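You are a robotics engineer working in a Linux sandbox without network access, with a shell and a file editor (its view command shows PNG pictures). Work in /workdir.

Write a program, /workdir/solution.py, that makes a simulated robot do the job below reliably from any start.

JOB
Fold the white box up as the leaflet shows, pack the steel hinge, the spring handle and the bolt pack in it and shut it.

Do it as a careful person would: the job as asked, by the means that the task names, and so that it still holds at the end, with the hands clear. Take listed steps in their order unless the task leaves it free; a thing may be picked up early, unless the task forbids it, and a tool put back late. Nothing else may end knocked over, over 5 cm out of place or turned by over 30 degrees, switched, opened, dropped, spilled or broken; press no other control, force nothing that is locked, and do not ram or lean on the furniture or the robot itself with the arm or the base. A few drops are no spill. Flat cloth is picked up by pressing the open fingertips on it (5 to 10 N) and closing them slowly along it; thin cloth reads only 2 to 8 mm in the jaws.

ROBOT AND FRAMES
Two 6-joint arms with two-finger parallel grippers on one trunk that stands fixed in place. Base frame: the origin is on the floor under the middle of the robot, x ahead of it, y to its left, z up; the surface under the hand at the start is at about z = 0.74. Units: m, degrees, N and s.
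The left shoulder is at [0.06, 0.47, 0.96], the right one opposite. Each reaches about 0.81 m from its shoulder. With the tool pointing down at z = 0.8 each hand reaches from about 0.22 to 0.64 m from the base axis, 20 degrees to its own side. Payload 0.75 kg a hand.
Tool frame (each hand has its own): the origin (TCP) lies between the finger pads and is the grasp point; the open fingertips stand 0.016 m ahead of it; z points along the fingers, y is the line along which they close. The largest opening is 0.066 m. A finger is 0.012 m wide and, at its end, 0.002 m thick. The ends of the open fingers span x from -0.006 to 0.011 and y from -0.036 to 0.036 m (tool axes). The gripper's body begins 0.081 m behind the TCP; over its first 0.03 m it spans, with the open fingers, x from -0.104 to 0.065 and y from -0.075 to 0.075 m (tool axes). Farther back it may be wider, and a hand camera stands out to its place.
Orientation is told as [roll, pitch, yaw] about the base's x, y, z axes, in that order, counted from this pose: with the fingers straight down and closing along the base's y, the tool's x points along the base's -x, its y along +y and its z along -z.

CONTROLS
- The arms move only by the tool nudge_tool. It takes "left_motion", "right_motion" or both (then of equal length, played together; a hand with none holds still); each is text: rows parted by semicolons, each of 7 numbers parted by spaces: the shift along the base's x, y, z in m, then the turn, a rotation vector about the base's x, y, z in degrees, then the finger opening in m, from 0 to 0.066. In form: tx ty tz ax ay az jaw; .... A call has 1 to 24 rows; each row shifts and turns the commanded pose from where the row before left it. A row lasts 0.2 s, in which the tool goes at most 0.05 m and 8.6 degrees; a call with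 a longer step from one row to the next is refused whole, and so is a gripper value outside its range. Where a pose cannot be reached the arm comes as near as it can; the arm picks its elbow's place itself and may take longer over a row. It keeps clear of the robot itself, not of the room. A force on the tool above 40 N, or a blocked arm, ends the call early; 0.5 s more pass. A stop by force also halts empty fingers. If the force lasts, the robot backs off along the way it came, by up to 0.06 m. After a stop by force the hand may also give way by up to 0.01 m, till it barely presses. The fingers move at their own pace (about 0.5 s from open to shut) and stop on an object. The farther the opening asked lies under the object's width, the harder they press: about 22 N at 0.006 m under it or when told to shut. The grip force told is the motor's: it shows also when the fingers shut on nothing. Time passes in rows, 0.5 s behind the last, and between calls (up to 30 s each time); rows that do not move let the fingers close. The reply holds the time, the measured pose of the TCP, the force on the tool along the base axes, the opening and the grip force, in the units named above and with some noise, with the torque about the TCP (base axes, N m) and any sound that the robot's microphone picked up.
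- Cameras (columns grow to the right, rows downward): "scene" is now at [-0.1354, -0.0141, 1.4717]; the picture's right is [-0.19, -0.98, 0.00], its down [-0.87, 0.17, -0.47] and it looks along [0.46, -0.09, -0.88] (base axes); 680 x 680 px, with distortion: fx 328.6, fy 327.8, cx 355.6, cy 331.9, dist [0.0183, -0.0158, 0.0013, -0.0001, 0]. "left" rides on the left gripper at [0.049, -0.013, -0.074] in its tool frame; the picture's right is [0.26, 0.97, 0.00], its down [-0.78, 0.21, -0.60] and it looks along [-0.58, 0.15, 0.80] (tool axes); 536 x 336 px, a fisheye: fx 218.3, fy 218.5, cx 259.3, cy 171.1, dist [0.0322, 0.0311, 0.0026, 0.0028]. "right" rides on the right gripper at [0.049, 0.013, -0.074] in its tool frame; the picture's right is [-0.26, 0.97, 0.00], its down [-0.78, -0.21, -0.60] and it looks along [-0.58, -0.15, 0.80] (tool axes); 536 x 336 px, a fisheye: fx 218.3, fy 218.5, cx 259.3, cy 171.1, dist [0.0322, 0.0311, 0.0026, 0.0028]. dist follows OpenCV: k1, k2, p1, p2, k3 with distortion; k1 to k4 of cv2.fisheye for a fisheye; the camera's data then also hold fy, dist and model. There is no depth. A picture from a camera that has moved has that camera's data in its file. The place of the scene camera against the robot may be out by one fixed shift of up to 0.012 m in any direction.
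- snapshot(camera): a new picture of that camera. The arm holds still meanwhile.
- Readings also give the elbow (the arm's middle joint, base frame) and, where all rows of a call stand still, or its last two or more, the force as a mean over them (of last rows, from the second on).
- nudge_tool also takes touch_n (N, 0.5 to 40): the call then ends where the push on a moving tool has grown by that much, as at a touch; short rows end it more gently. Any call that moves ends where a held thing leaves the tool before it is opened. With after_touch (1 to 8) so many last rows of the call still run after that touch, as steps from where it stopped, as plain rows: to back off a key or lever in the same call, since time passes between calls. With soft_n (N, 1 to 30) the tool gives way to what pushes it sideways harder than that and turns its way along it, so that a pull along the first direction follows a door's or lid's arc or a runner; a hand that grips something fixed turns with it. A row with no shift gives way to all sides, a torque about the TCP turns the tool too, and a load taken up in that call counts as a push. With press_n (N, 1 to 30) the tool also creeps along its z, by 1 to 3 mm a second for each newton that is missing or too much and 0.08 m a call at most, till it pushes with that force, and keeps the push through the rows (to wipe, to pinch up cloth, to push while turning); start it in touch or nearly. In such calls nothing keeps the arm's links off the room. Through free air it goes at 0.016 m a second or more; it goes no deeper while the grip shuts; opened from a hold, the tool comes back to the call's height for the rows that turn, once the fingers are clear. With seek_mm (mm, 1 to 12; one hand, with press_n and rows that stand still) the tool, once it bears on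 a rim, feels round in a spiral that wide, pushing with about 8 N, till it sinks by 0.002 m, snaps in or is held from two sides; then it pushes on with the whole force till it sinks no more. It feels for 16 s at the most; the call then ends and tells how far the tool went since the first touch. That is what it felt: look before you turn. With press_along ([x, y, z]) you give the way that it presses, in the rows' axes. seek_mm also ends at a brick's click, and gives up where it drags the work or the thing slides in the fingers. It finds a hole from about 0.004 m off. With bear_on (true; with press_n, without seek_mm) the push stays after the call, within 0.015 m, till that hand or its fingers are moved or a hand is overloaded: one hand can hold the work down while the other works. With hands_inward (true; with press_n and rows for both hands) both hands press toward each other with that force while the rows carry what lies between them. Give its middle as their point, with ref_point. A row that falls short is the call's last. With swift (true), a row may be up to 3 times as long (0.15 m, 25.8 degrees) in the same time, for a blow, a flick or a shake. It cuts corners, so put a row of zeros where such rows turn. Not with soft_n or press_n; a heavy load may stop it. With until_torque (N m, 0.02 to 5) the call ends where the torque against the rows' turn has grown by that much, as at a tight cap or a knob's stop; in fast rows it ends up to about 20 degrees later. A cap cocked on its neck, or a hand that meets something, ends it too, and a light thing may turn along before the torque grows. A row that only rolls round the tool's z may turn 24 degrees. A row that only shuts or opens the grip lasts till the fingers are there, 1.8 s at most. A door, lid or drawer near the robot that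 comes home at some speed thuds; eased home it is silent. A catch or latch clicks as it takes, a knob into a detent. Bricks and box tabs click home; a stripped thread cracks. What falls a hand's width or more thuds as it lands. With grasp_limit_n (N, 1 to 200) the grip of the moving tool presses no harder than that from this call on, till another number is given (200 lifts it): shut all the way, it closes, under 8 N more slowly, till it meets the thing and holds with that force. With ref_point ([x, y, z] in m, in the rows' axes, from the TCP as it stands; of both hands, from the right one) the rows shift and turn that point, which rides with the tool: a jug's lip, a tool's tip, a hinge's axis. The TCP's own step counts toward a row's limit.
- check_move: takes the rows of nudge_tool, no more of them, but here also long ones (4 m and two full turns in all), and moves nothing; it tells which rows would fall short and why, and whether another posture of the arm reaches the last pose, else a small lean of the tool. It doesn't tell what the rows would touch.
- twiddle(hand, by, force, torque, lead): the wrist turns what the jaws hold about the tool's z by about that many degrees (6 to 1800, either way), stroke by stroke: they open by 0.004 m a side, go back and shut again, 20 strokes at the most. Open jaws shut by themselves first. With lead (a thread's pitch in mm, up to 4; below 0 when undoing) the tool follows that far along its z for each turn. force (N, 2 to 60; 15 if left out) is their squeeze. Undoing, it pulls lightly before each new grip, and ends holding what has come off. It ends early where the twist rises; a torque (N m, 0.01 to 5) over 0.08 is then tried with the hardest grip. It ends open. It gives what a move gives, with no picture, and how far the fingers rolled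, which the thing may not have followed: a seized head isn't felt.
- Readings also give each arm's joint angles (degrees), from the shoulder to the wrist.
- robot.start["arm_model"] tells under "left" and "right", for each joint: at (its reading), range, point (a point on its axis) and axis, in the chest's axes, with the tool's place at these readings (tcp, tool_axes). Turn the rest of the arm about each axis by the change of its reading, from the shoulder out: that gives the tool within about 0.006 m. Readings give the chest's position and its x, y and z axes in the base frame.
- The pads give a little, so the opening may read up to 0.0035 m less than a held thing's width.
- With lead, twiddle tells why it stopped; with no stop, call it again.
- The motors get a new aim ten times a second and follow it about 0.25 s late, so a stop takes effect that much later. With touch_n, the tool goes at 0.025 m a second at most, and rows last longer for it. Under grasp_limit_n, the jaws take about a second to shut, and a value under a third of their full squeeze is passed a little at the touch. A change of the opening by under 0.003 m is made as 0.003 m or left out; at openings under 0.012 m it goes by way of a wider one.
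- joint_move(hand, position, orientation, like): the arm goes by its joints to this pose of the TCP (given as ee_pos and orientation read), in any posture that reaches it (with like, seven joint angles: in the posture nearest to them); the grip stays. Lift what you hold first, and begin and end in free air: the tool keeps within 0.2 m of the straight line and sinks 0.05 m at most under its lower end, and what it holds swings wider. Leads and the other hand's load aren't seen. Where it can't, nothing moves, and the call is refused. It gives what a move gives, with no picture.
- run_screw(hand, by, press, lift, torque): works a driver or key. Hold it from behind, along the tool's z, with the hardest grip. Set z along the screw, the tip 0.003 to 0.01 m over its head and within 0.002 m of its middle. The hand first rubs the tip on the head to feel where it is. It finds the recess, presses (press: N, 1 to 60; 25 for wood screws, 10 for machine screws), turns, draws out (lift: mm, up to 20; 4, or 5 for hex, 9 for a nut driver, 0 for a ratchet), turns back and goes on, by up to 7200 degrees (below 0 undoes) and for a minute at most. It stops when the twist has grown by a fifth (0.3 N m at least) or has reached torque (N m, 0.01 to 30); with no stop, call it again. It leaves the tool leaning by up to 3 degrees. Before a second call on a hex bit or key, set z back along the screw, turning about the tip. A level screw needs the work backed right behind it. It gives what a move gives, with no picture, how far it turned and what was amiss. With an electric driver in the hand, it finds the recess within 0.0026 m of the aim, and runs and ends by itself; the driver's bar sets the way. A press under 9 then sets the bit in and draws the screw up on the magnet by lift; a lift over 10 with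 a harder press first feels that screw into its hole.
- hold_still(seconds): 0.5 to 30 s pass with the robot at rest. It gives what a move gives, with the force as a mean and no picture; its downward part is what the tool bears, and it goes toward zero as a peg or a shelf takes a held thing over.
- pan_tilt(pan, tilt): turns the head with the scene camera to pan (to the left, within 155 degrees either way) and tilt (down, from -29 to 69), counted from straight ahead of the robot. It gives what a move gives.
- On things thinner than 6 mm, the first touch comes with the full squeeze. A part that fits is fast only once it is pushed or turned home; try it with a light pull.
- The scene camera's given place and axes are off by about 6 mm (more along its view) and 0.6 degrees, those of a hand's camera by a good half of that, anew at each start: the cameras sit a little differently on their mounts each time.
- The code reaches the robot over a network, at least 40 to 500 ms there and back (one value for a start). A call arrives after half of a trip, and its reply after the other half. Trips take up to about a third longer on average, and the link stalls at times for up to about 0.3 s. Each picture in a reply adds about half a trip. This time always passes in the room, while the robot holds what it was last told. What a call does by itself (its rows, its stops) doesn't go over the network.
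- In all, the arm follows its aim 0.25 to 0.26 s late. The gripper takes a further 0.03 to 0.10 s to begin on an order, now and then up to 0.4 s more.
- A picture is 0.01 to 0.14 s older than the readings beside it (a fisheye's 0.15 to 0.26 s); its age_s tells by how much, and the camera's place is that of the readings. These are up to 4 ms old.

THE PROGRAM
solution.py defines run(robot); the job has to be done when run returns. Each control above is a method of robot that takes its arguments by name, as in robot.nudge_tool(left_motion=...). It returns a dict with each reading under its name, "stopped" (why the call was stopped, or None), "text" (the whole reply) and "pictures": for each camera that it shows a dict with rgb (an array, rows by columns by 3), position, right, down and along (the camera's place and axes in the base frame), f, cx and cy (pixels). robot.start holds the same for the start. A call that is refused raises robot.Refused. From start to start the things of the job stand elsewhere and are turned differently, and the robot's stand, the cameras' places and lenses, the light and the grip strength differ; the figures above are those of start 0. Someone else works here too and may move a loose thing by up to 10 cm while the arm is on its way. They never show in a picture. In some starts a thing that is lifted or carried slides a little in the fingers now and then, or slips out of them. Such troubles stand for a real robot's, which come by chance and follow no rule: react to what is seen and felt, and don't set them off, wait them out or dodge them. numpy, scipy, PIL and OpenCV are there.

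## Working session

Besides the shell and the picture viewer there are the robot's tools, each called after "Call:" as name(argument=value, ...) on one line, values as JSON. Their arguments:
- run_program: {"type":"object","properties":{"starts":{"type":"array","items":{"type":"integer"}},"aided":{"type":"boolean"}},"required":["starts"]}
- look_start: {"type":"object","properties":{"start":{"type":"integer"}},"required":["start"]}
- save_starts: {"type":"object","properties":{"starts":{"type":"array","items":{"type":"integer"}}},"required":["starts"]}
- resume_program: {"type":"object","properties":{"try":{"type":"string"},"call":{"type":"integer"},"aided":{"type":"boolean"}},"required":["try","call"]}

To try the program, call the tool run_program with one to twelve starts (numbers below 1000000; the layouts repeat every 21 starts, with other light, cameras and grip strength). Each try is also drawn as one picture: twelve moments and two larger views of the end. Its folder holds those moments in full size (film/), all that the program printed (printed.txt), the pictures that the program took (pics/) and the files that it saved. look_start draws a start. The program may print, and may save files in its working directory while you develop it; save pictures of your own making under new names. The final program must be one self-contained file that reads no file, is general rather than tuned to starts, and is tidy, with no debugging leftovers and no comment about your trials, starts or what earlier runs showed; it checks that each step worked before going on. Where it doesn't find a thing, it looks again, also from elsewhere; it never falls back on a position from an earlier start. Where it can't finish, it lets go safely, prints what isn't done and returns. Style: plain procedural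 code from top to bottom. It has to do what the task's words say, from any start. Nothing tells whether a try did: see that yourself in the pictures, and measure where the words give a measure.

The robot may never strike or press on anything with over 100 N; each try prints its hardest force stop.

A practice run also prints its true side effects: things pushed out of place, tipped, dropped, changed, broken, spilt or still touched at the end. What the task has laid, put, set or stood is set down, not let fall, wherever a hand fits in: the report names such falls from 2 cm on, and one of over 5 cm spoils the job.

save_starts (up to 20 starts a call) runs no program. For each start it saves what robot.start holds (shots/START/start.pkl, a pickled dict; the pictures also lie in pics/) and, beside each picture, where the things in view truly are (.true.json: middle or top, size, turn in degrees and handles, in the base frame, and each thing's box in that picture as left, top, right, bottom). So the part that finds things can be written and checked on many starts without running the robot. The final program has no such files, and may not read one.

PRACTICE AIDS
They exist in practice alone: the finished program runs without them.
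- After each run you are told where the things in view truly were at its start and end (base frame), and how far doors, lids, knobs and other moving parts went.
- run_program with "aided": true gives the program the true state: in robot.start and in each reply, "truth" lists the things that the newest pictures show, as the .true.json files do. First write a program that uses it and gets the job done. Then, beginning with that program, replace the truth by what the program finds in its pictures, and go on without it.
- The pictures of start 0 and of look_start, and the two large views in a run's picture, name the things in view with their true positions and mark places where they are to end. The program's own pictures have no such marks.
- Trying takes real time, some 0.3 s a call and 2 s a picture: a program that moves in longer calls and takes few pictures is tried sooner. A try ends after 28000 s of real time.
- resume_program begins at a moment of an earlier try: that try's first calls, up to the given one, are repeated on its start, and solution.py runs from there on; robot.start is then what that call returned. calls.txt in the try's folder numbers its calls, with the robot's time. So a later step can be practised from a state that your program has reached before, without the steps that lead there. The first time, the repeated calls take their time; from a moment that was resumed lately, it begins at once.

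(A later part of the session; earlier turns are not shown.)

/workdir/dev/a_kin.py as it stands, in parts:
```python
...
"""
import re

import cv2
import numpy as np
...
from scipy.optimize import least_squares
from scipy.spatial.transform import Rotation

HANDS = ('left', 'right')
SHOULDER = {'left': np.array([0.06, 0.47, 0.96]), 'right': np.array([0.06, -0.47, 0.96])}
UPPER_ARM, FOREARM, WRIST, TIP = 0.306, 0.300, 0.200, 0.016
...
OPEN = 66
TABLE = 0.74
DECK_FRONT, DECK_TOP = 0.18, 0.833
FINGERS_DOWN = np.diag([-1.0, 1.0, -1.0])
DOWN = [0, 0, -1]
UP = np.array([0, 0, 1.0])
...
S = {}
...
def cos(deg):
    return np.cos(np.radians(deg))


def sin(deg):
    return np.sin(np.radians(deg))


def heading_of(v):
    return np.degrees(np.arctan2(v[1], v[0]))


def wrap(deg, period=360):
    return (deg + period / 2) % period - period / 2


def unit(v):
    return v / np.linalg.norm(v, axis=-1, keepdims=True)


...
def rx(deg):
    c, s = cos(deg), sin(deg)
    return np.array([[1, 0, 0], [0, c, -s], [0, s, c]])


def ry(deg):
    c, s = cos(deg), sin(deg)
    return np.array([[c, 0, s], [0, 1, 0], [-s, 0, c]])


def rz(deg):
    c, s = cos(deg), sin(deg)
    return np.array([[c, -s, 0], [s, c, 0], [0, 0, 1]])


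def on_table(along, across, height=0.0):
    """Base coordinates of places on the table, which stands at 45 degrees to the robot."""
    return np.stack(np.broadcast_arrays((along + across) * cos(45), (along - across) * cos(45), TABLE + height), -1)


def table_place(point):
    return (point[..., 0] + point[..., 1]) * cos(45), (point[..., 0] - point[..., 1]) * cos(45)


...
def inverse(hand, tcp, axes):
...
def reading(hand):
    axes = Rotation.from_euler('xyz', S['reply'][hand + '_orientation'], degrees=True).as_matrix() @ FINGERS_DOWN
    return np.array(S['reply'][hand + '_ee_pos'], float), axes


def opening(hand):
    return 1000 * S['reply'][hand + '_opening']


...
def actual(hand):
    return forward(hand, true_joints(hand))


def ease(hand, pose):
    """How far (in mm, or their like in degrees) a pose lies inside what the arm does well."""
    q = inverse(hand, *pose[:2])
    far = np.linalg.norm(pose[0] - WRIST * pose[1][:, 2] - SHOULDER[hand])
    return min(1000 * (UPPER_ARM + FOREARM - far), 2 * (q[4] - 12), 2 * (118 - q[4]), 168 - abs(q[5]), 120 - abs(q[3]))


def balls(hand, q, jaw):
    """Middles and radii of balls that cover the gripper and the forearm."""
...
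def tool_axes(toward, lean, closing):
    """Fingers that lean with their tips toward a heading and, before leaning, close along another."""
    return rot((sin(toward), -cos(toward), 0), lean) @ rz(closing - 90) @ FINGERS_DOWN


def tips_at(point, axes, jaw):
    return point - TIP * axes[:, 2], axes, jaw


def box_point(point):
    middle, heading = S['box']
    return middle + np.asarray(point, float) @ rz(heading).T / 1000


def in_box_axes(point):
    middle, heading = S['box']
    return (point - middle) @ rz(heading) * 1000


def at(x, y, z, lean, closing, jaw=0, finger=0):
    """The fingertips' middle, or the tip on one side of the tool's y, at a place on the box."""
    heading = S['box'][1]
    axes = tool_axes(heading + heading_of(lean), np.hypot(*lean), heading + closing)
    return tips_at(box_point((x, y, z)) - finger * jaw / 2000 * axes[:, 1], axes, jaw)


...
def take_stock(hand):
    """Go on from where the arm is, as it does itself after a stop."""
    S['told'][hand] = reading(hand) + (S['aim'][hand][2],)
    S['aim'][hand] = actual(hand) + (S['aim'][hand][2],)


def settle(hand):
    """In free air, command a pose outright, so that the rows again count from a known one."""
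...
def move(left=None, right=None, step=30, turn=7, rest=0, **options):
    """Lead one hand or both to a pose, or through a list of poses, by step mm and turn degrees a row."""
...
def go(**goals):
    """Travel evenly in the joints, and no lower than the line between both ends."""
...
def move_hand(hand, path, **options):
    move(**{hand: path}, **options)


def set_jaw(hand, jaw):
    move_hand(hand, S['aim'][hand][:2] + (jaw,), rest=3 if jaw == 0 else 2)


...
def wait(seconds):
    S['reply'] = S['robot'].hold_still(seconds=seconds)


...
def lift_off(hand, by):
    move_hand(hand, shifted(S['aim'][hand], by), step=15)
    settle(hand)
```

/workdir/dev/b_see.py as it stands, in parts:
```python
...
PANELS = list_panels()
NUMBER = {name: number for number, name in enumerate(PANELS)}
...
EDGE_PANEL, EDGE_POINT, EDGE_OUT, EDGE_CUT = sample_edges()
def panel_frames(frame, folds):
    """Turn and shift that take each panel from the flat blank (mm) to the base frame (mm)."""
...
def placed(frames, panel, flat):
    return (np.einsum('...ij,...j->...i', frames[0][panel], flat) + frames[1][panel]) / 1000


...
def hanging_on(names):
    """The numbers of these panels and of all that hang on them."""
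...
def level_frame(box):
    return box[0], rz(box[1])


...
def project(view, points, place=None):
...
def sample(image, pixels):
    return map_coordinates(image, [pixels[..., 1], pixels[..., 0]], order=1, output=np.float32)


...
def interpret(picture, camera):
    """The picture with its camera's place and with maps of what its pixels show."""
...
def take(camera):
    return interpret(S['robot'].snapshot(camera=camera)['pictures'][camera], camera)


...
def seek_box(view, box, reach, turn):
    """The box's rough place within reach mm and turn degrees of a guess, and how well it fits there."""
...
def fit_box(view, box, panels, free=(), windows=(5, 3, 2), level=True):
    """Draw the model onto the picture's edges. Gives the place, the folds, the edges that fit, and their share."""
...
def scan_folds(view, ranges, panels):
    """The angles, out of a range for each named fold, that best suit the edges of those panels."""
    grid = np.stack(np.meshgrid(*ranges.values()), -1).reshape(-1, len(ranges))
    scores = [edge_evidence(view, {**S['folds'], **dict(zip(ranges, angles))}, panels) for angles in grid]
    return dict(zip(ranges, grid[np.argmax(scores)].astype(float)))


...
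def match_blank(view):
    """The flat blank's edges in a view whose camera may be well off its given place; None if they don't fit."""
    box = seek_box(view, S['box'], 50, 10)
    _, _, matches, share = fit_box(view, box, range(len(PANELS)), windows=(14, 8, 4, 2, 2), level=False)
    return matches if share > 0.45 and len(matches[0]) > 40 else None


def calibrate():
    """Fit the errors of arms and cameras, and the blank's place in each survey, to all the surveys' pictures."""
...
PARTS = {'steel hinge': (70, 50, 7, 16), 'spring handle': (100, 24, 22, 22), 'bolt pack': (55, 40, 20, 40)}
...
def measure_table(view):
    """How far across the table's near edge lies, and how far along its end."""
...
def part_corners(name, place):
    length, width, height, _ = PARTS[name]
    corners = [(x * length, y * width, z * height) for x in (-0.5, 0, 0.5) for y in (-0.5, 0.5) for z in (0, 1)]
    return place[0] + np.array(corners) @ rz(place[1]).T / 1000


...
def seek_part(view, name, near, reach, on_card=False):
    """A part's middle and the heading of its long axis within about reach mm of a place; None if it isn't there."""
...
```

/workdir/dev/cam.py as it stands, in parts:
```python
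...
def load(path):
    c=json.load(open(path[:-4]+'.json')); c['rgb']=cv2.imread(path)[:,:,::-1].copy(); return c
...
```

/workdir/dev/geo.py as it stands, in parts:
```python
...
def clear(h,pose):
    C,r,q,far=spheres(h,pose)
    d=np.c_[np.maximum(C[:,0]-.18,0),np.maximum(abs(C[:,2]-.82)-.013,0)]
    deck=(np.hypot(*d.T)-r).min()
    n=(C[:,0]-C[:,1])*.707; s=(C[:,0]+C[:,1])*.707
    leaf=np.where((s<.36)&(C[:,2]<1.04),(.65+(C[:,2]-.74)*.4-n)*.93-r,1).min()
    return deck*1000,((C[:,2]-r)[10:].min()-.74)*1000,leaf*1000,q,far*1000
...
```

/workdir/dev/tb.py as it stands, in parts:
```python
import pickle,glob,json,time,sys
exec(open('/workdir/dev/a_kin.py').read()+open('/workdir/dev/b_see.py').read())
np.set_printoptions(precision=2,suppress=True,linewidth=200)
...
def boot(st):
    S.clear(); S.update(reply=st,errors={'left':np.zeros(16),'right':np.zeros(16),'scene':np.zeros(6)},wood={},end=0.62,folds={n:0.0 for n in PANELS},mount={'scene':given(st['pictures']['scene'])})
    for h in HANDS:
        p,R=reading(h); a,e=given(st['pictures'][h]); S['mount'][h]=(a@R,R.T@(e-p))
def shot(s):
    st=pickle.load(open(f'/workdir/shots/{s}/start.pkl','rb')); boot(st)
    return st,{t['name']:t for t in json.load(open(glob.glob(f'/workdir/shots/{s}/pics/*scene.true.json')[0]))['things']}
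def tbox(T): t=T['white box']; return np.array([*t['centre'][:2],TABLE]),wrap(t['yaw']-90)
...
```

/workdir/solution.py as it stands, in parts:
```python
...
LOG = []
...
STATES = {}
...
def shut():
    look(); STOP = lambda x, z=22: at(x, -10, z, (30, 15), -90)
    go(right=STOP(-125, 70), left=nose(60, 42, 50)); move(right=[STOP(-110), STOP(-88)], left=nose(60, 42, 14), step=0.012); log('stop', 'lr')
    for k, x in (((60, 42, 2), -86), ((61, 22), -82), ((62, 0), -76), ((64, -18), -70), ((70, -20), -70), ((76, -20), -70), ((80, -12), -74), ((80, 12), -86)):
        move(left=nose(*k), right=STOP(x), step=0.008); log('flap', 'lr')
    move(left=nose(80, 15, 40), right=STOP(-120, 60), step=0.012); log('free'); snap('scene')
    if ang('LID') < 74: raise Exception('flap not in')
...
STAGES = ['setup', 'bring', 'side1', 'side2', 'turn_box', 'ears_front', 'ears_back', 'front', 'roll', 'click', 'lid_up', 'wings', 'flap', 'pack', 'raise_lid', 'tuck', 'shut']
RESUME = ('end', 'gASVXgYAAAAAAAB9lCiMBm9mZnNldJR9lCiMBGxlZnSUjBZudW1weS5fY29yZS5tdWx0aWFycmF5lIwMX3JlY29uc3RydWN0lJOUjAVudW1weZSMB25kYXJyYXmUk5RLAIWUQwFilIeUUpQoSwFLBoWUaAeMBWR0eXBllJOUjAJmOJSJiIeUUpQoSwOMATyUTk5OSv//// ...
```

```bash
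cd /workdir/dev; cat > c_job.py <<'E'
# ---------------------------------------------------------------- looking

STANDBY = {'left': tips_at(np.array([0.30, 0.31, 0.96]), tool_axes(-33, 10, 57), OPEN),
           'right': tips_at(np.array([0.30, -0.39, 0.98]), tool_axes(18, 15, 108), OPEN)}

# Survey views: the place on the blank to look at, then which way, how far and how rolled the hand leans.
FIRST_SURVEY = {'left': [((110, 0), 0, 30, 0), ((110, 0), -25, 35, -35), ((110, 0), 20, 35, 40), ((130, 30), -10, 20, 10)],
                'right': [((60, 0), 0, 30, 0), ((60, 0), -20, 20, -50), ((60, 0), 0, 5, -90), ((80, 0), 30, 20, 50)]}
SECOND_SURVEY = {'left': [((60, 0), 20, 30, -20), ((60, 20), 0, 0, -45), ((60, 20), 0, 12, 45), ((100, 0), -50, 45, 45),
                          ((40, -30), -35, 30, 105), ((40, 0), 0, 0, 125)],
                 'right': [((0, -60), 50, 42, 10), ((20, -60), -45, 38, 0), ((20, -30), 0, 28, -90), ((-60, -40), 0, 0, -125),
                           ((-60, -20), 0, 5, 20), ((-60, -30), 0, 0, 130)]}


def room(hand, pose, points=()):
    """How far (mm) the hand stays from the robot's deck, from the leaflet behind the table and from given points."""
    middles, radii = balls(hand, inverse(hand, *pose[:2]), pose[2])
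    along, across = table_place(middles)
    gaps = [np.hypot(np.maximum(middles[:, 0] - DECK_FRONT, 0), np.maximum(middles[:, 2] - DECK_TOP, 0)),
            np.where(along < 0.42, 0.9 * (0.63 + 0.45 * (middles[:, 2] - TABLE) - across), 1),
            np.where(radii > 0.0165, middles[:, 2] - TABLE, 1)]
    if len(points):
        gaps.append(np.where(np.arange(len(radii)) < 10, 1, cdist(middles, points).min(1)))
    return 1000 * (np.min(gaps, 0) - radii).min()


def viewpoint(hand, target, side, lean, roll, height=0.12):
    """A pose from which the hand's camera sees the target, drawn back as far as the arm's reach needs."""
    toward = heading_of(target - SHOULDER[hand])
    axes = tool_axes(toward + side, lean, toward + 90 + roll)
    tcp, _, _ = tips_at(target - axes[:, 2] * height / cos(lean), axes, OPEN)
    wrist = tcp - WRIST * axes[:, 2] - SHOULDER[hand]
    return tcp - unit(wrist * (1, 1, 0)) * max(np.linalg.norm(wrist) - 0.57, 0) * 1.1, axes, OPEN


def view_from(hand, pose):
    go(**{hand: pose})
    wait(0.5)
    return take(hand)


def stand_by(*hands):
    go(**{hand: STANDBY[hand] for hand in hands})


def let_go():
    """Open both hands, draw them back along their fingers, raise them and put them out of the way."""
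    S['anchored'] = False
    for hand in HANDS:
        take_stock(hand)
        tcp, axes, jaw = S['aim'][hand]
        if np.linalg.norm(tcp - STANDBY[hand][0]) > 0.05:
            jaw = min(OPEN, max(jaw, opening(hand) + 15))
            back = tcp - 0.06 * axes[:, 2]
            high = back + UP * np.clip(TABLE + 0.12 - back[2], 0, 0.12)
            for pose in ((tcp, axes, jaw), (back, axes, jaw), (high, axes, jaw)):
                try:
                    move_hand(hand, pose, step=12, rest=1)
                except RuntimeError as trouble:
                    print('While drawing back:', trouble)
        settle(hand)
        stand_by(hand)


def views_of(target):
    """Views of a place: from the head, again with the arms out of the way, then from each hand in turn."""
    yield take('scene')
    let_go()
    yield take('scene')
    for hand in HANDS:
        view = view_from(hand, viewpoint(hand, target, 0, 25, 0, 0.26))
        stand_by(hand)
        yield view


def look(*scans, turn=30):
    """Find the box anew. Each scan gives ranges for some folds; their angles are measured together."""
    unsure = hanging_on(name for scan in scans for name in scan)
    sure = [number for number in NUMBER.values() if number not in unsure]
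    for view in views_of(S['box'][0]):
        fits = [fit_box(view, guess, sure) for guess in (S['box'], seek_box(view, S['box'], 150, turn))]
        box, _, _, share = max(fits, key=lambda fit: fit[3])
        if share > 0.45:
            S['box'] = box
            for scan in scans:
                S['folds'].update(scan_folds(view, scan, hanging_on(scan)))
            return view
    raise RuntimeError('the box was not found')


def offset_from(box):
    """How far the box lies from that place: in mm along and across the table, and in degrees."""
    return np.r_[1000 * np.array(table_place(S['box'][0] - box[0])), wrap(S['box'][1] - box[1])]


def survey(aims):
    """Picture the flat blank from several postures of each arm, and calibrate if it lay still meanwhile."""
    view = look()
    before, seen = S['box'], [(view, match_blank(view))]
    for hand in HANDS:
        for (x, y), side, lean, roll in aims[hand]:
            pose = viewpoint(hand, box_point((x, y, 0)), side, lean, roll)
            if ease(hand, pose) > 0 and room(hand, pose) > 10:
                view = view_from(hand, pose)
                seen.append((view, match_blank(view)))
        stand_by(hand)
    look()
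    seen = [(view, matches) for view, matches in seen if matches]
    cameras = [view['camera'] for view, _ in seen]
    if np.abs(offset_from(before)).max() > 2.5 or 'scene' not in cameras or min(map(cameras.count, HANDS)) < 2:
        return False
    S['surveys'].append((before, seen))
    calibrate()
    for hand in HANDS:
        settle(hand)
    return True


def first_survey():
    stand_by(*HANDS)
    look(turn=90)
    return survey(FIRST_SURVEY)


def second_survey():
    return survey(SECOND_SURVEY)


# ---------------------------------------------------------------- carrying the parts

def find_part(name):
    """Where a part lies: on the table, on the card or in the box."""
    for view in views_of(S['parts'].get(name, (on_table(0.38, 0.4),))[0]):
        for on_card in (False, True):
            place = seek_part(view, name, on_table(0.3, 0.42), 300, on_card)
            if place:
                S['parts'][name] = place
                return place
    raise RuntimeError(f'the {name} was not found')


def grip(name, place, style, jaw, height=0, back=0):
    """The hand round a part at a place. The style is: turned about or not, lean along it, lean across it."""
    flip, lean, tilt = style
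    axes = rz(place[1] + flip) @ ry(-lean) @ rx(tilt) @ FINGERS_DOWN
    tcp = place[0] - axes @ (0.004, 0, 0.006)
    lowest = min((axes @ (x, y * PARTS[name][3] / 2000, TIP))[2] for x in (-0.001, 0.009) for y in (-1, 1))
    tcp[2] = TABLE - lowest + (height + (3.5 if name == 'steel hinge' else 1.5)) / 1000
    return tcp - back / 1000 * axes[:, 2], axes, jaw


def box_edges(box):
    return placed(panel_frames(level_frame(box), S['folds']), EDGE_PANEL, EDGE_POINT)


def plan_carry(name, goals):
    """The best hand, style of grip and goal for a part, and the least room (mm) that they leave."""
    source, width = S['parts'][name], PARTS[name][3]
    others = [part_corners(other, place) for other, place in S['parts'].items() if other != name]
    points = np.concatenate([box_edges(S['box'])[::2]] + others)
    best = (-np.inf,)
    for hand in HANDS:
        for style in product((0, 180), range(-15, 46, 6), (0,) if name == 'bolt pack' else (0, -9, 9, -18, 18)):
            def margin(place):
                low, high = (grip(name, place, style, width + 20, height) for height in (0, 70))
                return min(ease(hand, low), ease(hand, high), room(hand, low, points), 18)

            cost = 0.1 * abs(style[1]) + 0.5 * abs(style[2])
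            first = margin(source)
            for goal in goals[hand] if first - cost > best[0] else ():
                least = min(first, margin(goal))
                if least - cost > best[0]:
                    best = least - cost, hand, style, goal, least
    if len(best) == 1:
        raise RuntimeError(f'there is no free place for the {name}')
    return best[1:]


def carry_part(name, hand, style, goal, floor, over):
    """Pick a part up, carry it so many mm over the table and set it down on a floor of that height."""
    width, source = PARTS[name][3], S['parts'][name]
    view = view_from(hand, grip(name, source, style, OPEN, 25, 95))
    seen = seek_part(view, name, source[0], 20)
    if seen and np.linalg.norm(seen[0] - source[0]) < 0.02 and abs(wrap(seen[1] - source[1], 180)) < 15:
        source = seen[0], source[1] + wrap(seen[1] - source[1], 180)
    else:
        stand_by(hand)
        if np.linalg.norm(find_part(name)[0] - source[0]) > 0.005:
            return
        go(**{hand: grip(name, source, style, OPEN, 25, 95)})
    jaw = min(OPEN, width + 26)
    move_hand(hand, [grip(name, source, style, jaw, 0, back) for back in (50, 0)], step=14)
    set_jaw(hand, 0)
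    if width - 8 < opening(hand) < width + 12:
        move_hand(hand, grip(name, source, style, 0, over), step=12)
        go(**{hand: grip(name, goal, style, 0, over)})
        move_hand(hand, [grip(name, goal, style, 0, floor + height) for height in (12, 0)], step=10, rest=1)
    set_jaw(hand, min(OPEN, max(width, opening(hand)) + 10))
    tcp, axes, jaw = S['aim'][hand]
    move_hand(hand, [(tcp + 0.03 * UP, axes, jaw), (tcp + 0.08 * UP - 0.04 * axes[:, 2], axes, jaw)], step=15)
    stand_by(hand)


def work_places():
    """Where the box is to lie: for its first side, for its second, and for all the rest."""
    return [(on_table(along, S['edge'] + across), heading)
            for along, across, heading in ((0.275, 0.058, 53), (0.31, 0.072, 48), (0.275, 0.068, 78))]


def blend(a, b, part):
    return a[0] + (b[0] - a[0]) * part, a[1] + (b[1] - a[1]) * part


def swept_by_work():
    """Points of the table that the blank will pass over, or the hand that lifts its far side."""
    stops = [S['box']] + work_places()
    points = [box_edges(blend(a, b, part))[::2] for a, b in zip(stops, stops[1:]) for part in np.linspace(0, 1, 7)]
    reach = np.stack(np.broadcast_arrays(*np.mgrid[-110:30:15, -235:-140:15], 0), -1).reshape(-1, 3)
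    return np.concatenate(points + [stops[1][0] + reach @ rz(stops[1][1]).T / 1000])


def clearance(name, middles, headings, tree):
    """How far (mm) a part at each of these places would lie from the nearest of the points."""
    length, width = PARTS[name][:2]
    axis = np.stack([cos(headings), sin(headings)], -1) * (length - 0.6 * width) / 2000
    return 1000 * np.min([tree.query(middles[..., :2] + k * axis)[0] for k in (-1, -0.5, 0, 0.5, 1)], 0) - width / 2


def free_places(name, view, swept):
    """For each hand, the free places on the table where it best reaches the part again."""
    table = on_table(*np.mgrid[0.05:0.8:0.005, 0.15:0.7:0.005])
    taken = sample(~(view['wood'] & view['clear']), project(view, table)) > 0.7
    taken &= np.linalg.norm(table - S['parts'][name][0], axis=-1) > 0.065
    along, across = table_place(table)
    taken |= (along < 0.13) | (along > S['end']) | (across < S['edge']) | (across > 0.64)
    tree = cKDTree(np.r_[table[taken], swept][:, :2])
    spots, places = table[::2, ::2][~taken[::2, ::2]], {}
    for hand in HANDS:
        away = (spots - SHOULDER[hand])[:, :2]
        headings = heading_of(away.T)
        free = clearance(name, spots, headings, tree)
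        worth = np.minimum(free, 32) - 150 * np.maximum(np.linalg.norm(away, axis=1) - 0.58, 0)
        best = [k for k in np.argsort(-np.where(free > 12, worth, -np.inf))[:1] if free[k] > 12]
        places[hand] = [(spots[k], headings[k] + turn) for k in best for turn in (0, 180)]
    return places


def clear_the_way():
    """Set aside those parts that lie where the box is to be folded."""
    for _ in range(10):
        view = look()
        measure_table(view)
        swept = swept_by_work()
        tree = cKDTree(swept[:, :2])
        in_way = [name for name in PARTS if clearance(name, *find_part(name, view), tree) < 12]
        if not in_way:
            return True
        plans = [(name, *plan_carry(name, free_places(name, view, swept))) for name in in_way]
        name, hand, style, goal, least = max(plans, key=lambda plan: min(plan[4], 5))
        if least < -5:
            raise RuntimeError(f'the {name} is out of reach')
        carry_part(name, hand, style, goal, 0, 35)
    return False


# ---------------------------------------------------------------- folding

def tow_once(goal):
    """Put a fingertip in the far slot and draw the blank toward the goal."""
    def finger(x, y, z, lean):
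        return at(x, y, z, (lean, 0), 0, 30, -1)

    def lean_at(box):
        return np.clip(200 * (np.linalg.norm((box[0] - SHOULDER['right'])[:2]) - 0.43), 12, 30)

    start, lean = S['box'], lean_at(S['box'])
    play = np.clip(in_box_axes(goal[0] + rz(goal[1]) @ (0.075, -0.05, 0))[1] + 50, -11, 11)
    go(right=finger(62, -50, 40, lean))
    move(right=finger(62, -50, 5, lean), step=10)
    press = dict(press_n=5, press_along=DOWN)
    move(right=[finger(62, -50, 5, lean), finger(86, -50, 5, lean)], step=4, **press)
    path = []
    for part in np.linspace(0, 1, 9)[1:]:
        S['box'] = blend(start, goal, part)
        path.append(finger(86 - 8 * part, -50 + play * min(1, 3 * part), 5, lean_at(S['box'])))
    move(right=path, step=10, turn=3, **press)
    lag = (path[-1][0] - actual('right')[0]) * (1, 1, 0)
    move(right=(path[-1][0] + 0.8 * lag,) + path[-1][1:], step=4, **press)
    move(right=path[-1], step=4, **press)
    lift_off('right', (-10, 0, 45))
    stand_by('right')


def tow():
    """Bring the flat blank to the table's edge, so that its near side overhangs."""
    goal = work_places()[0]
    for _ in range(5):
        look()
        if (np.abs(offset_from(goal)) < (20, 8, 7)).all():
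            return True
        tow_once(goal)
    return False


E
cat > z_run.py <<'E'
# ---------------------------------------------------------------- the job

STEPS = [('measure the blank', first_survey), ('clear the way', clear_the_way), ('bring the blank to the edge', tow),
         ('measure the blank there', second_survey)]


def given_place(picture):
    u, _, v = np.linalg.svd([picture['right'], picture['down'], picture['along']])
    return u @ v, np.array(picture['position'], float)


def begin(robot):
    S.clear()
    S.update(robot=robot, reply=robot.start, heard=[], told={}, aim={}, way={}, wood={}, parts={}, surveys=[],
             errors={'left': np.zeros(16), 'right': np.zeros(16), 'scene': np.zeros(6)},
             mount={'scene': given_place(robot.start['pictures']['scene'])},
             box=(on_table(0.1, 0.4), 45.0), folds=dict.fromkeys(PANELS, 0.0), end=0.64, anchored=False)
    for hand in HANDS:
        (tcp, tool), (axes, eye) = reading(hand), given_place(robot.start['pictures'][hand])
        S['mount'][hand] = axes @ tool, (eye - tcp) @ tool
        S['aim'][hand] = tcp, tool, OPEN
    for hand in HANDS:
        settle(hand)


def carry_out(task, step):
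    """Try a step until its own check says that it has worked."""
    for _ in range(3):
        try:
            if step():
                return True
            print(f'It did not yet work to {task}.')
        except (RuntimeError, S['robot'].Refused) as trouble:
            print(f'Trouble while trying to {task}: {trouble}')
        let_go()
    return False


def run(robot):
    begin(robot)
    for number, (task, step) in enumerate(STEPS):
        if not carry_out(task, step):
            print('Not done:', '; '.join(task for task, _ in STEPS[number:]))
            return
    print('The box is folded, packed and shut.')
E
cat > dbg2.py <<'E'


import pickle, base64, traceback, time
T = {}; LOG = []; STATES = {}; D = {'calls': 0}
SHORT = {'right side': 'RS', 'left side': 'LS', 'right front ear': 'RF', 'left front ear': 'LF', 'right back ear': 'RB', 'left back ear': 'LB', 'front wall': 'FW', 'wall top': 'WT', 'inner wall': 'IW', 'back wall': 'BW', 'lid': 'LID', 'left lid wing': 'LW', 'right lid wing': 'RW', 'lid flap': 'FL'}
MINE = dict(zip(['near side', 'far side', 'near front ear', 'far front ear', 'near back ear', 'far back ear', 'front wall', 'wall top', 'inner wall', 'back wall', 'lid', 'far wing', 'near wing', 'flap'], SHORT.values()))
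def fmt(v, f='%.0f'): return ','.join(f % x for x in np.ravel(v))
def light(): return {k: v for k, v in S.items() if k not in ('robot', 'reply', 'surveys')}
def slim(r): return {k: v for k, v in r.items() if k not in ('pictures', 'text', 'truth', 'arm_model')}
class Proxy:
    def __init__(s, r): s.r = r; s.start = r.start; s.Refused = r.Refused
    def __getattr__(s, k):
        def f(**kw):
            rep = getattr(s.r, k)(**kw); D['calls'] += 1
            for t in rep.get('truth', []): T[t['name'].replace('white box ', '')] = t
            if k == 'snapshot': LOG.append({'snap': kw['camera'], 'n': D['calls'], 'step': D.get('step'), 'pic': rep['pictures'][kw['camera']], 'rep': slim(S['reply']), 'T': dict(T), 'S': pickle.dumps(light())})
            else:
                odd = [l[:160] for l in rep['text'].split('\n') if l and not l.startswith(('clock', 'left_', 'right_', 'chest', 'head', 'stops so far')) and 'joints allow' not in l]
                if odd: print('   !!', D['calls'], odd)
            return rep
        return f
def true_box():
    t = T['white box']; return np.array([*t['centre'][:2], 0.74]), wrap(t['yaw'] - 90.0)
def tstate():
    if 'white box' not in T: return ''
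    c, a = true_box()
    return 's%.0f n%.0f a%.0f%s ' % (*(1000 * np.array(table_place(c))), a, ' TILT%s' % T['white box']['tilt'] if T['white box']['tilt'] else '') + ' '.join('%s%.0f' % (v, T[k]['now']) for k, v in SHORT.items() if k in T and abs(T[k]['now']) > 1.5)
def hook(name, after):
    f = globals()[name]
    def g(*a, **k):
        r = f(*a, **k); after(r, *a, **k); return r
    globals()[name] = g
def on_look(r, *scans, **k):
    e = ''
    if 'white box' in T: e = 'err ' + fmt(offset_from(true_box()), '%.1f')
    print('%3d look %s %s %s | %s' % (D['calls'], r['camera'][0], e, ' '.join('%s~%.0f' % (MINE[n], S['folds'][n]) for sc in scans for n in sc), tstate()))
def on_move(r, left=None, right=None, **k):
    s = '%3d   %s' % (D['calls'], tstate())
    for h, p in zip(HANDS, (left, right)):
        if p:
            tcp, R = actual(h); a = S['box'][1]
            s += ' | %s %s e %s F %s j%.0f' % (h[0], fmt(in_box_axes(tcp + TIP * R[:, 2])), fmt(rz(-a) @ (tcp - S['aim'][h][0]) * 1000), fmt(rz(-a) @ S['reply'][h + '_contact_force']), opening(h))
    D.setdefault('trace', []).append(s)
def on_cal(r):
    print('    cal views', [len(seen) for _, seen in S['surveys']], 'L', fmt(S['errors']['left'], '%.1f'), 'R', fmt(S['errors']['right'], '%.1f'))
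def on_carry(r, name, hand, style, goal, *a):
    t = T.get(name); print('%3d carry %s %s %s to %s' % (D['calls'], name, hand, style, fmt(1000 * np.array(table_place(goal[0])))), 'was off ' + fmt((np.array(t['centre'][:2]) - goal[0][:2]) * 1000) if t else '')
hook('look', on_look); hook('move', on_move); hook('calibrate', on_cal); hook('carry_part', on_carry)
_print = print
def print(*a):
    _print(*a); D.setdefault('trace', []).append('## ' + ' '.join(map(str, a)))
def run(robot):
    robot = Proxy(robot); names = [f.__name__ for _, f in STEPS]; todo = STAGES or names
    try:
        if RESUME:
            S.update(pickle.loads(base64.b64decode(RESUME[1]))); D['calls'] = S.pop('calls'); S.update(robot=robot, reply=robot.start, surveys=[])
            todo = STAGES or names[names.index(RESUME[0]):]
        else: begin(robot)
        for name in todo:
            STATES[name] = pickle.dumps(dict(light(), calls=D['calls'])); D['step'] = name; print('==', name, D['calls'], 't%.0f' % S['reply']['clock'])
            if not carry_out(name, globals()[name]): print('FAILED', name); break
        STATES['end'] = pickle.dumps(dict(light(), calls=D['calls']))
    except Exception: print(traceback.format_exc()[-900:])
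    pickle.dump(LOG, open('log.pkl', 'wb')); pickle.dump(STATES, open('states.pkl', 'wb')); open('trace.txt', 'w').write('\n'.join(D.get('trace', [])))
    if not RESUME: pickle.dump([(b, [({k: v for k, v in view.items() if not (isinstance(v, np.ndarray) and v.ndim == 2)}, m) for view, m in seen]) for b, seen in S['surveys']], open('surveys.pkl', 'wb'))
E
cat > mk2.py <<'E'
#!/usr/bin/env python3
"""mk2.py [-r RUN STAGE] [-t stage,stage] [-f final] [-x extra.py]"""
import sys,pickle,base64,glob,py_compile,argparse
a=argparse.ArgumentParser();a.add_argument('-r',nargs=2);a.add_argument('-t');a.add_argument('-f',action='store_true');a.add_argument('-x');a=a.parse_args()
src=''.join(open('/workdir/dev/'+f).read() for f in ['a_kin.py','b_see.py','c_job.py','z_run.py']+([a.x] if a.x else [])+([] if a.f else ['dbg2.py']))
if not a.f:
    res=None
    if a.r:
        d=sorted(glob.glob('/workdir/runs/%s*'%a.r[0]))[0]; st=pickle.load(open(d+'/states.pkl','rb'))[a.r[1]]
        res=(a.r[1],base64.b64encode(st).decode()); print('try',d.split('/')[-1],'call',pickle.loads(st)['calls'])
    src+='\nRESUME = %r\nSTAGES = %r\n'%(res,a.t.split(',') if a.t else None)
open('/workdir/solution.py','w').write(src); py_compile.compile('/workdir/solution.py',doraise=True)
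E
chmod +x mk2.py; python3 - <<'E'
s=open('a_kin.py').read()
s=s.replace("import re\n","import re\nfrom itertools import product\n").replace("from scipy.spatial.transform","from scipy.spatial import cKDTree\nfrom scipy.spatial.distance import cdist\nfrom scipy.spatial.transform")
open('a_kin.py','w').write(s)
s=open('c_job.py').read()
s=s.replace('''def find_part(name):
    """Where a part lies: on the table, on the card or in the box."""
    for view in views_of(S['parts'].get(name, (on_table(0.38, 0.4),))[0]):''','''def find_part(name, *views):
    """Where a part lies, on the table or on the card, in these views or else in new ones."""
    for view in chain(views, views_of(S['parts'].get(name, (on_table(0.38, 0.4),))[0])):''')
open('c_job.py','w').write(s)
s=open('a_kin.py').read().replace("import product","import chain, product"); open('a_kin.py','w').write(s)
s=open('tb.py').read().replace("+open('/workdir/dev/b_see.py').read())","+open('/workdir/dev/b_see.py').read()+open('/workdir/dev/c_job.py').read())").replace("wood={},","wood={},parts={},edge=0.191,"); open('tb.py','w').write(s)
E
cat > t6.py <<'E'
from tb import *
for s in range(20):
    st,T=shot(s); S['box']=tbox(T); S['end']=0.65
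    for n in PARTS: S['parts'][n]=(np.array([*T[n]['centre'][:2],TABLE]),T[n]['yaw'])
    o='%2d '%s+''.join('%d'%(ease(h,p)>0 and room(h,p)>10) for h in HANDS for p in [viewpoint(h,box_point((*a[0],0)),*a[1:]) for a in FIRST_SURVEY[h]])
    sw=swept_by_work(); tree=cKDTree(sw[:,:2]); t=time.time()
    for it in range(4):
        v=interpret(st['pictures']['scene'],'scene'); v['clear']|=True; v['wood']|=True
        way=[n for n in PARTS if clearance(n,*S['parts'][n],tree)<12]
        if not way: break
        def fp(n): return free_places(n,v,np.concatenate([sw]+[part_corners(k,p) for k,p in S['parts'].items() if k!=n]))
        plans=[(n,*plan_carry(n,fp(n))) for n in way]
        n,h,sty,g,least=max(plans,key=lambda p:min(p[4],5)); S['parts'][n]=g
        o+=' | %s %s %s %.0f,%.0f m%.0f'%(n.split()[1][:3],h[0],sty,*(1000*np.array(table_place(g[0]))),least)
    print(o,'t%.1f'%(time.time()-t))
S['box']=work_places()[0]
for h in HANDS: print([(round(ease(h,p)),round(room(h,p))) for p in [viewpoint(h,box_point((*a[0],0)),*a[1:]) for a in SECOND_SURVEY[h]]])
E
python3 t6.py
```

```text
 0 11111111 | hin r (180, 21, 0) 330,570 m18 | han r (180, 39, -18) 200,590 m9 t0.4
 1 11111111 | hin l (0, 9, 0) 570,270 m18 | han l (180, 45, -18) 550,400 m17 t0.4
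 2 11111111 | hin l (0, 9, 0) 570,270 m18 | han l (180, 45, -18) 550,400 m18 | pac r (180, 9, 0) 260,550 m18 t0.5
 3 11111111 | hin l (180, 15, 0) 570,270 m18 | han r (180, 15, 0) 280,580 m18 t0.4
 4 11111111 | hin l (180, 9, 0) 570,270 m18 | han r (180, 15, 0) 310,580 m18 | pac r (180, 27, 0) 370,530 m16 t0.5
 5 11111111 | hin l (0, 9, 9) 570,270 m18 | han r (180, 33, 9) 220,580 m5 t0.3
 6 11111111 | hin l (0, 9, 0) 570,270 m18 | han l (180, 39, 0) 550,400 m18 t0.4
 7 11111111 | hin r (180, 27, 0) 250,570 m18 | han r (180, 39, 0) 380,550 m18 t0.4
 8 11111111 | hin l (0, 9, 9) 570,270 m18 | han r (180, 27, 0) 310,580 m18 t0.4
 9 11111111 | hin l (0, 9, 0) 570,270 m18 | han r (180, 27, -9) 240,590 m17 t0.4
10 11111111 | hin r (180, 3, 0) 250,580 m18 | han r (180, 27, 0) 350,540 m18 | pac r (180, 39, 0) 400,470 m18 t0.5
11 11111111 | hin r (180, 33, 0) 370,580 m18 | han l (180, 45, -18) 560,280 m17 t0.3
12 11111111 | hin r (180, 27, 0) 250,560 m18 | han r (180, 39, 0) 380,570 m18 | pac r (180, 33, 0) 400,460 m18 t0.5
13 11111111 | hin l (0, 9, 0) 570,270 m18 | han r (180, 21, 0) 200,580 m18 t0.4
14 11111111 | hin l (0, 9, 0) 570,270 m18 | han r (180, 27, 0) 230,580 m17 t0.4
15 11111111 | hin l (0, 15, 0) 570,270 m18 | han r (180, 27, 0) 230,580 m16 t0.4
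16 11111111 | hin l (0, 9, 0) 570,270 m18 | han l (0, 39, 18) 550,400 m2 t0.4
17 11111111 | hin l (0, 9, 0) 570,270 m18 | han r (180, 33, 0) 360,590 m15 | pac r (180, 39, 0) 390,530 m18 t0.5
18 11111111 | hin l (0, 9, 0) 570,270 m18 | han l (180, 39, 0) 550,400 m18 t0.4
19 11111111 | hin l (0, 9, 0) 570,270 m18 | han r (180, 39, 0) 390,580 m13 | pac r (180, 45, 0) 410,520 m7 t0.5
[(33, 99), (80, 170), (77, 155), (64, 121), (60, 154), (43, 175)]
[(69, 138), (74, 82), (36, 140), (43, 150), (104, 127), (38, 152)]
```

```bash
cd /workdir; ls; ls dev; wc -l dev/*.py; cat mk2.py 2>/dev/null || cat dev/mk2.py
```

```text
__pycache__
dev
pics
runs
shots
solution.py
start0
a_kin.py
an1.py
an2.py
an3.py
an4.py
an5.py
an6.py
an7.py
an8.py
b_see.py
c_job.py
cam.py
core.py
dbg.py
dbg2.py
e1.py
e2.py
e3.py
e4.py
e5.py
e6.py
e6_full.py
fit0.py
g1.py
g2.py
g3.py
g4.py
g5.py
g6.py
geo.py
kin.py
lay.py
lib0.py
m.png
m0.png
m1.png
mk.py
mk.sh
mk2.py
mont.py
opt.py
t1.py
t2.py
t3.py
t4.py
t5.py
t6.py
tb.py
v1.py
v2.py
z_run.py
   346 dev/a_kin.py
    17 dev/an1.py
    21 dev/an2.py
    32 dev/an3.py
    30 dev/an4.py
    18 dev/an5.py
    10 dev/an6.py
    18 dev/an7.py
    14 dev/an8.py
   459 dev/b_see.py
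   304 dev/c_job.py
    24 dev/cam.py
   227 dev/core.py
    54 dev/dbg.py
    65 dev/dbg2.py
    33 dev/e1.py
    32 dev/e2.py
    34 dev/e3.py
    74 dev/e4.py
    97 dev/e5.py
   213 dev/e6.py
   213 dev/e6_full.py
    40 dev/fit0.py
    17 dev/g1.py
    23 dev/g2.py
     4 dev/g3.py
    10 dev/g4.py
     9 dev/g5.py
     4 dev/g6.py
    29 dev/geo.py
    18 dev/kin.py
    13 dev/lay.py
    13 dev/lib0.py
    11 dev/mk.py
    12 dev/mk2.py
    18 dev/mont.py
    31 dev/opt.py
    14 dev/t1.py
    10 dev/t2.py
    40 dev/t3.py
    10 dev/t4.py
    12 dev/t5.py
    17 dev/t6.py
    23 dev/tb.py
    14 dev/v1.py
    10 dev/v2.py
    45 dev/z_run.py
  2782 total
#!/usr/bin/env python3
"""mk2.py [-r RUN STAGE] [-t stage,stage] [-f final] [-x extra.py]"""
import sys,pickle,base64,glob,py_compile,argparse
a=argparse.ArgumentParser();a.add_argument('-r',nargs=2);a.add_argument('-t');a.add_argument('-f',action='store_true');a.add_argument('-x');a=a.parse_args()
src=''.join(open('/workdir/dev/'+f).read() for f in ['a_kin.py','b_see.py','c_job.py','z_run.py']+([a.x] if a.x else [])+([] if a.f else ['dbg2.py']))
if not a.f:
    res=None
    if a.r:
        d=sorted(glob.glob('/workdir/runs/%s*'%a.r[0]))[0]; st=pickle.load(open(d+'/states.pkl','rb'))[a.r[1]]
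        res=(a.r[1],base64.b64encode(st).decode()); print('try',d.split('/')[-1],'call',pickle.loads(st)['calls'])
    src+='\nRESUME = %r\nSTAGES = %r\n'%(res,a.t.split(',') if a.t else None)
open('/workdir/solution.py','w').write(src); py_compile.compile('/workdir/solution.py',doraise=True)
```

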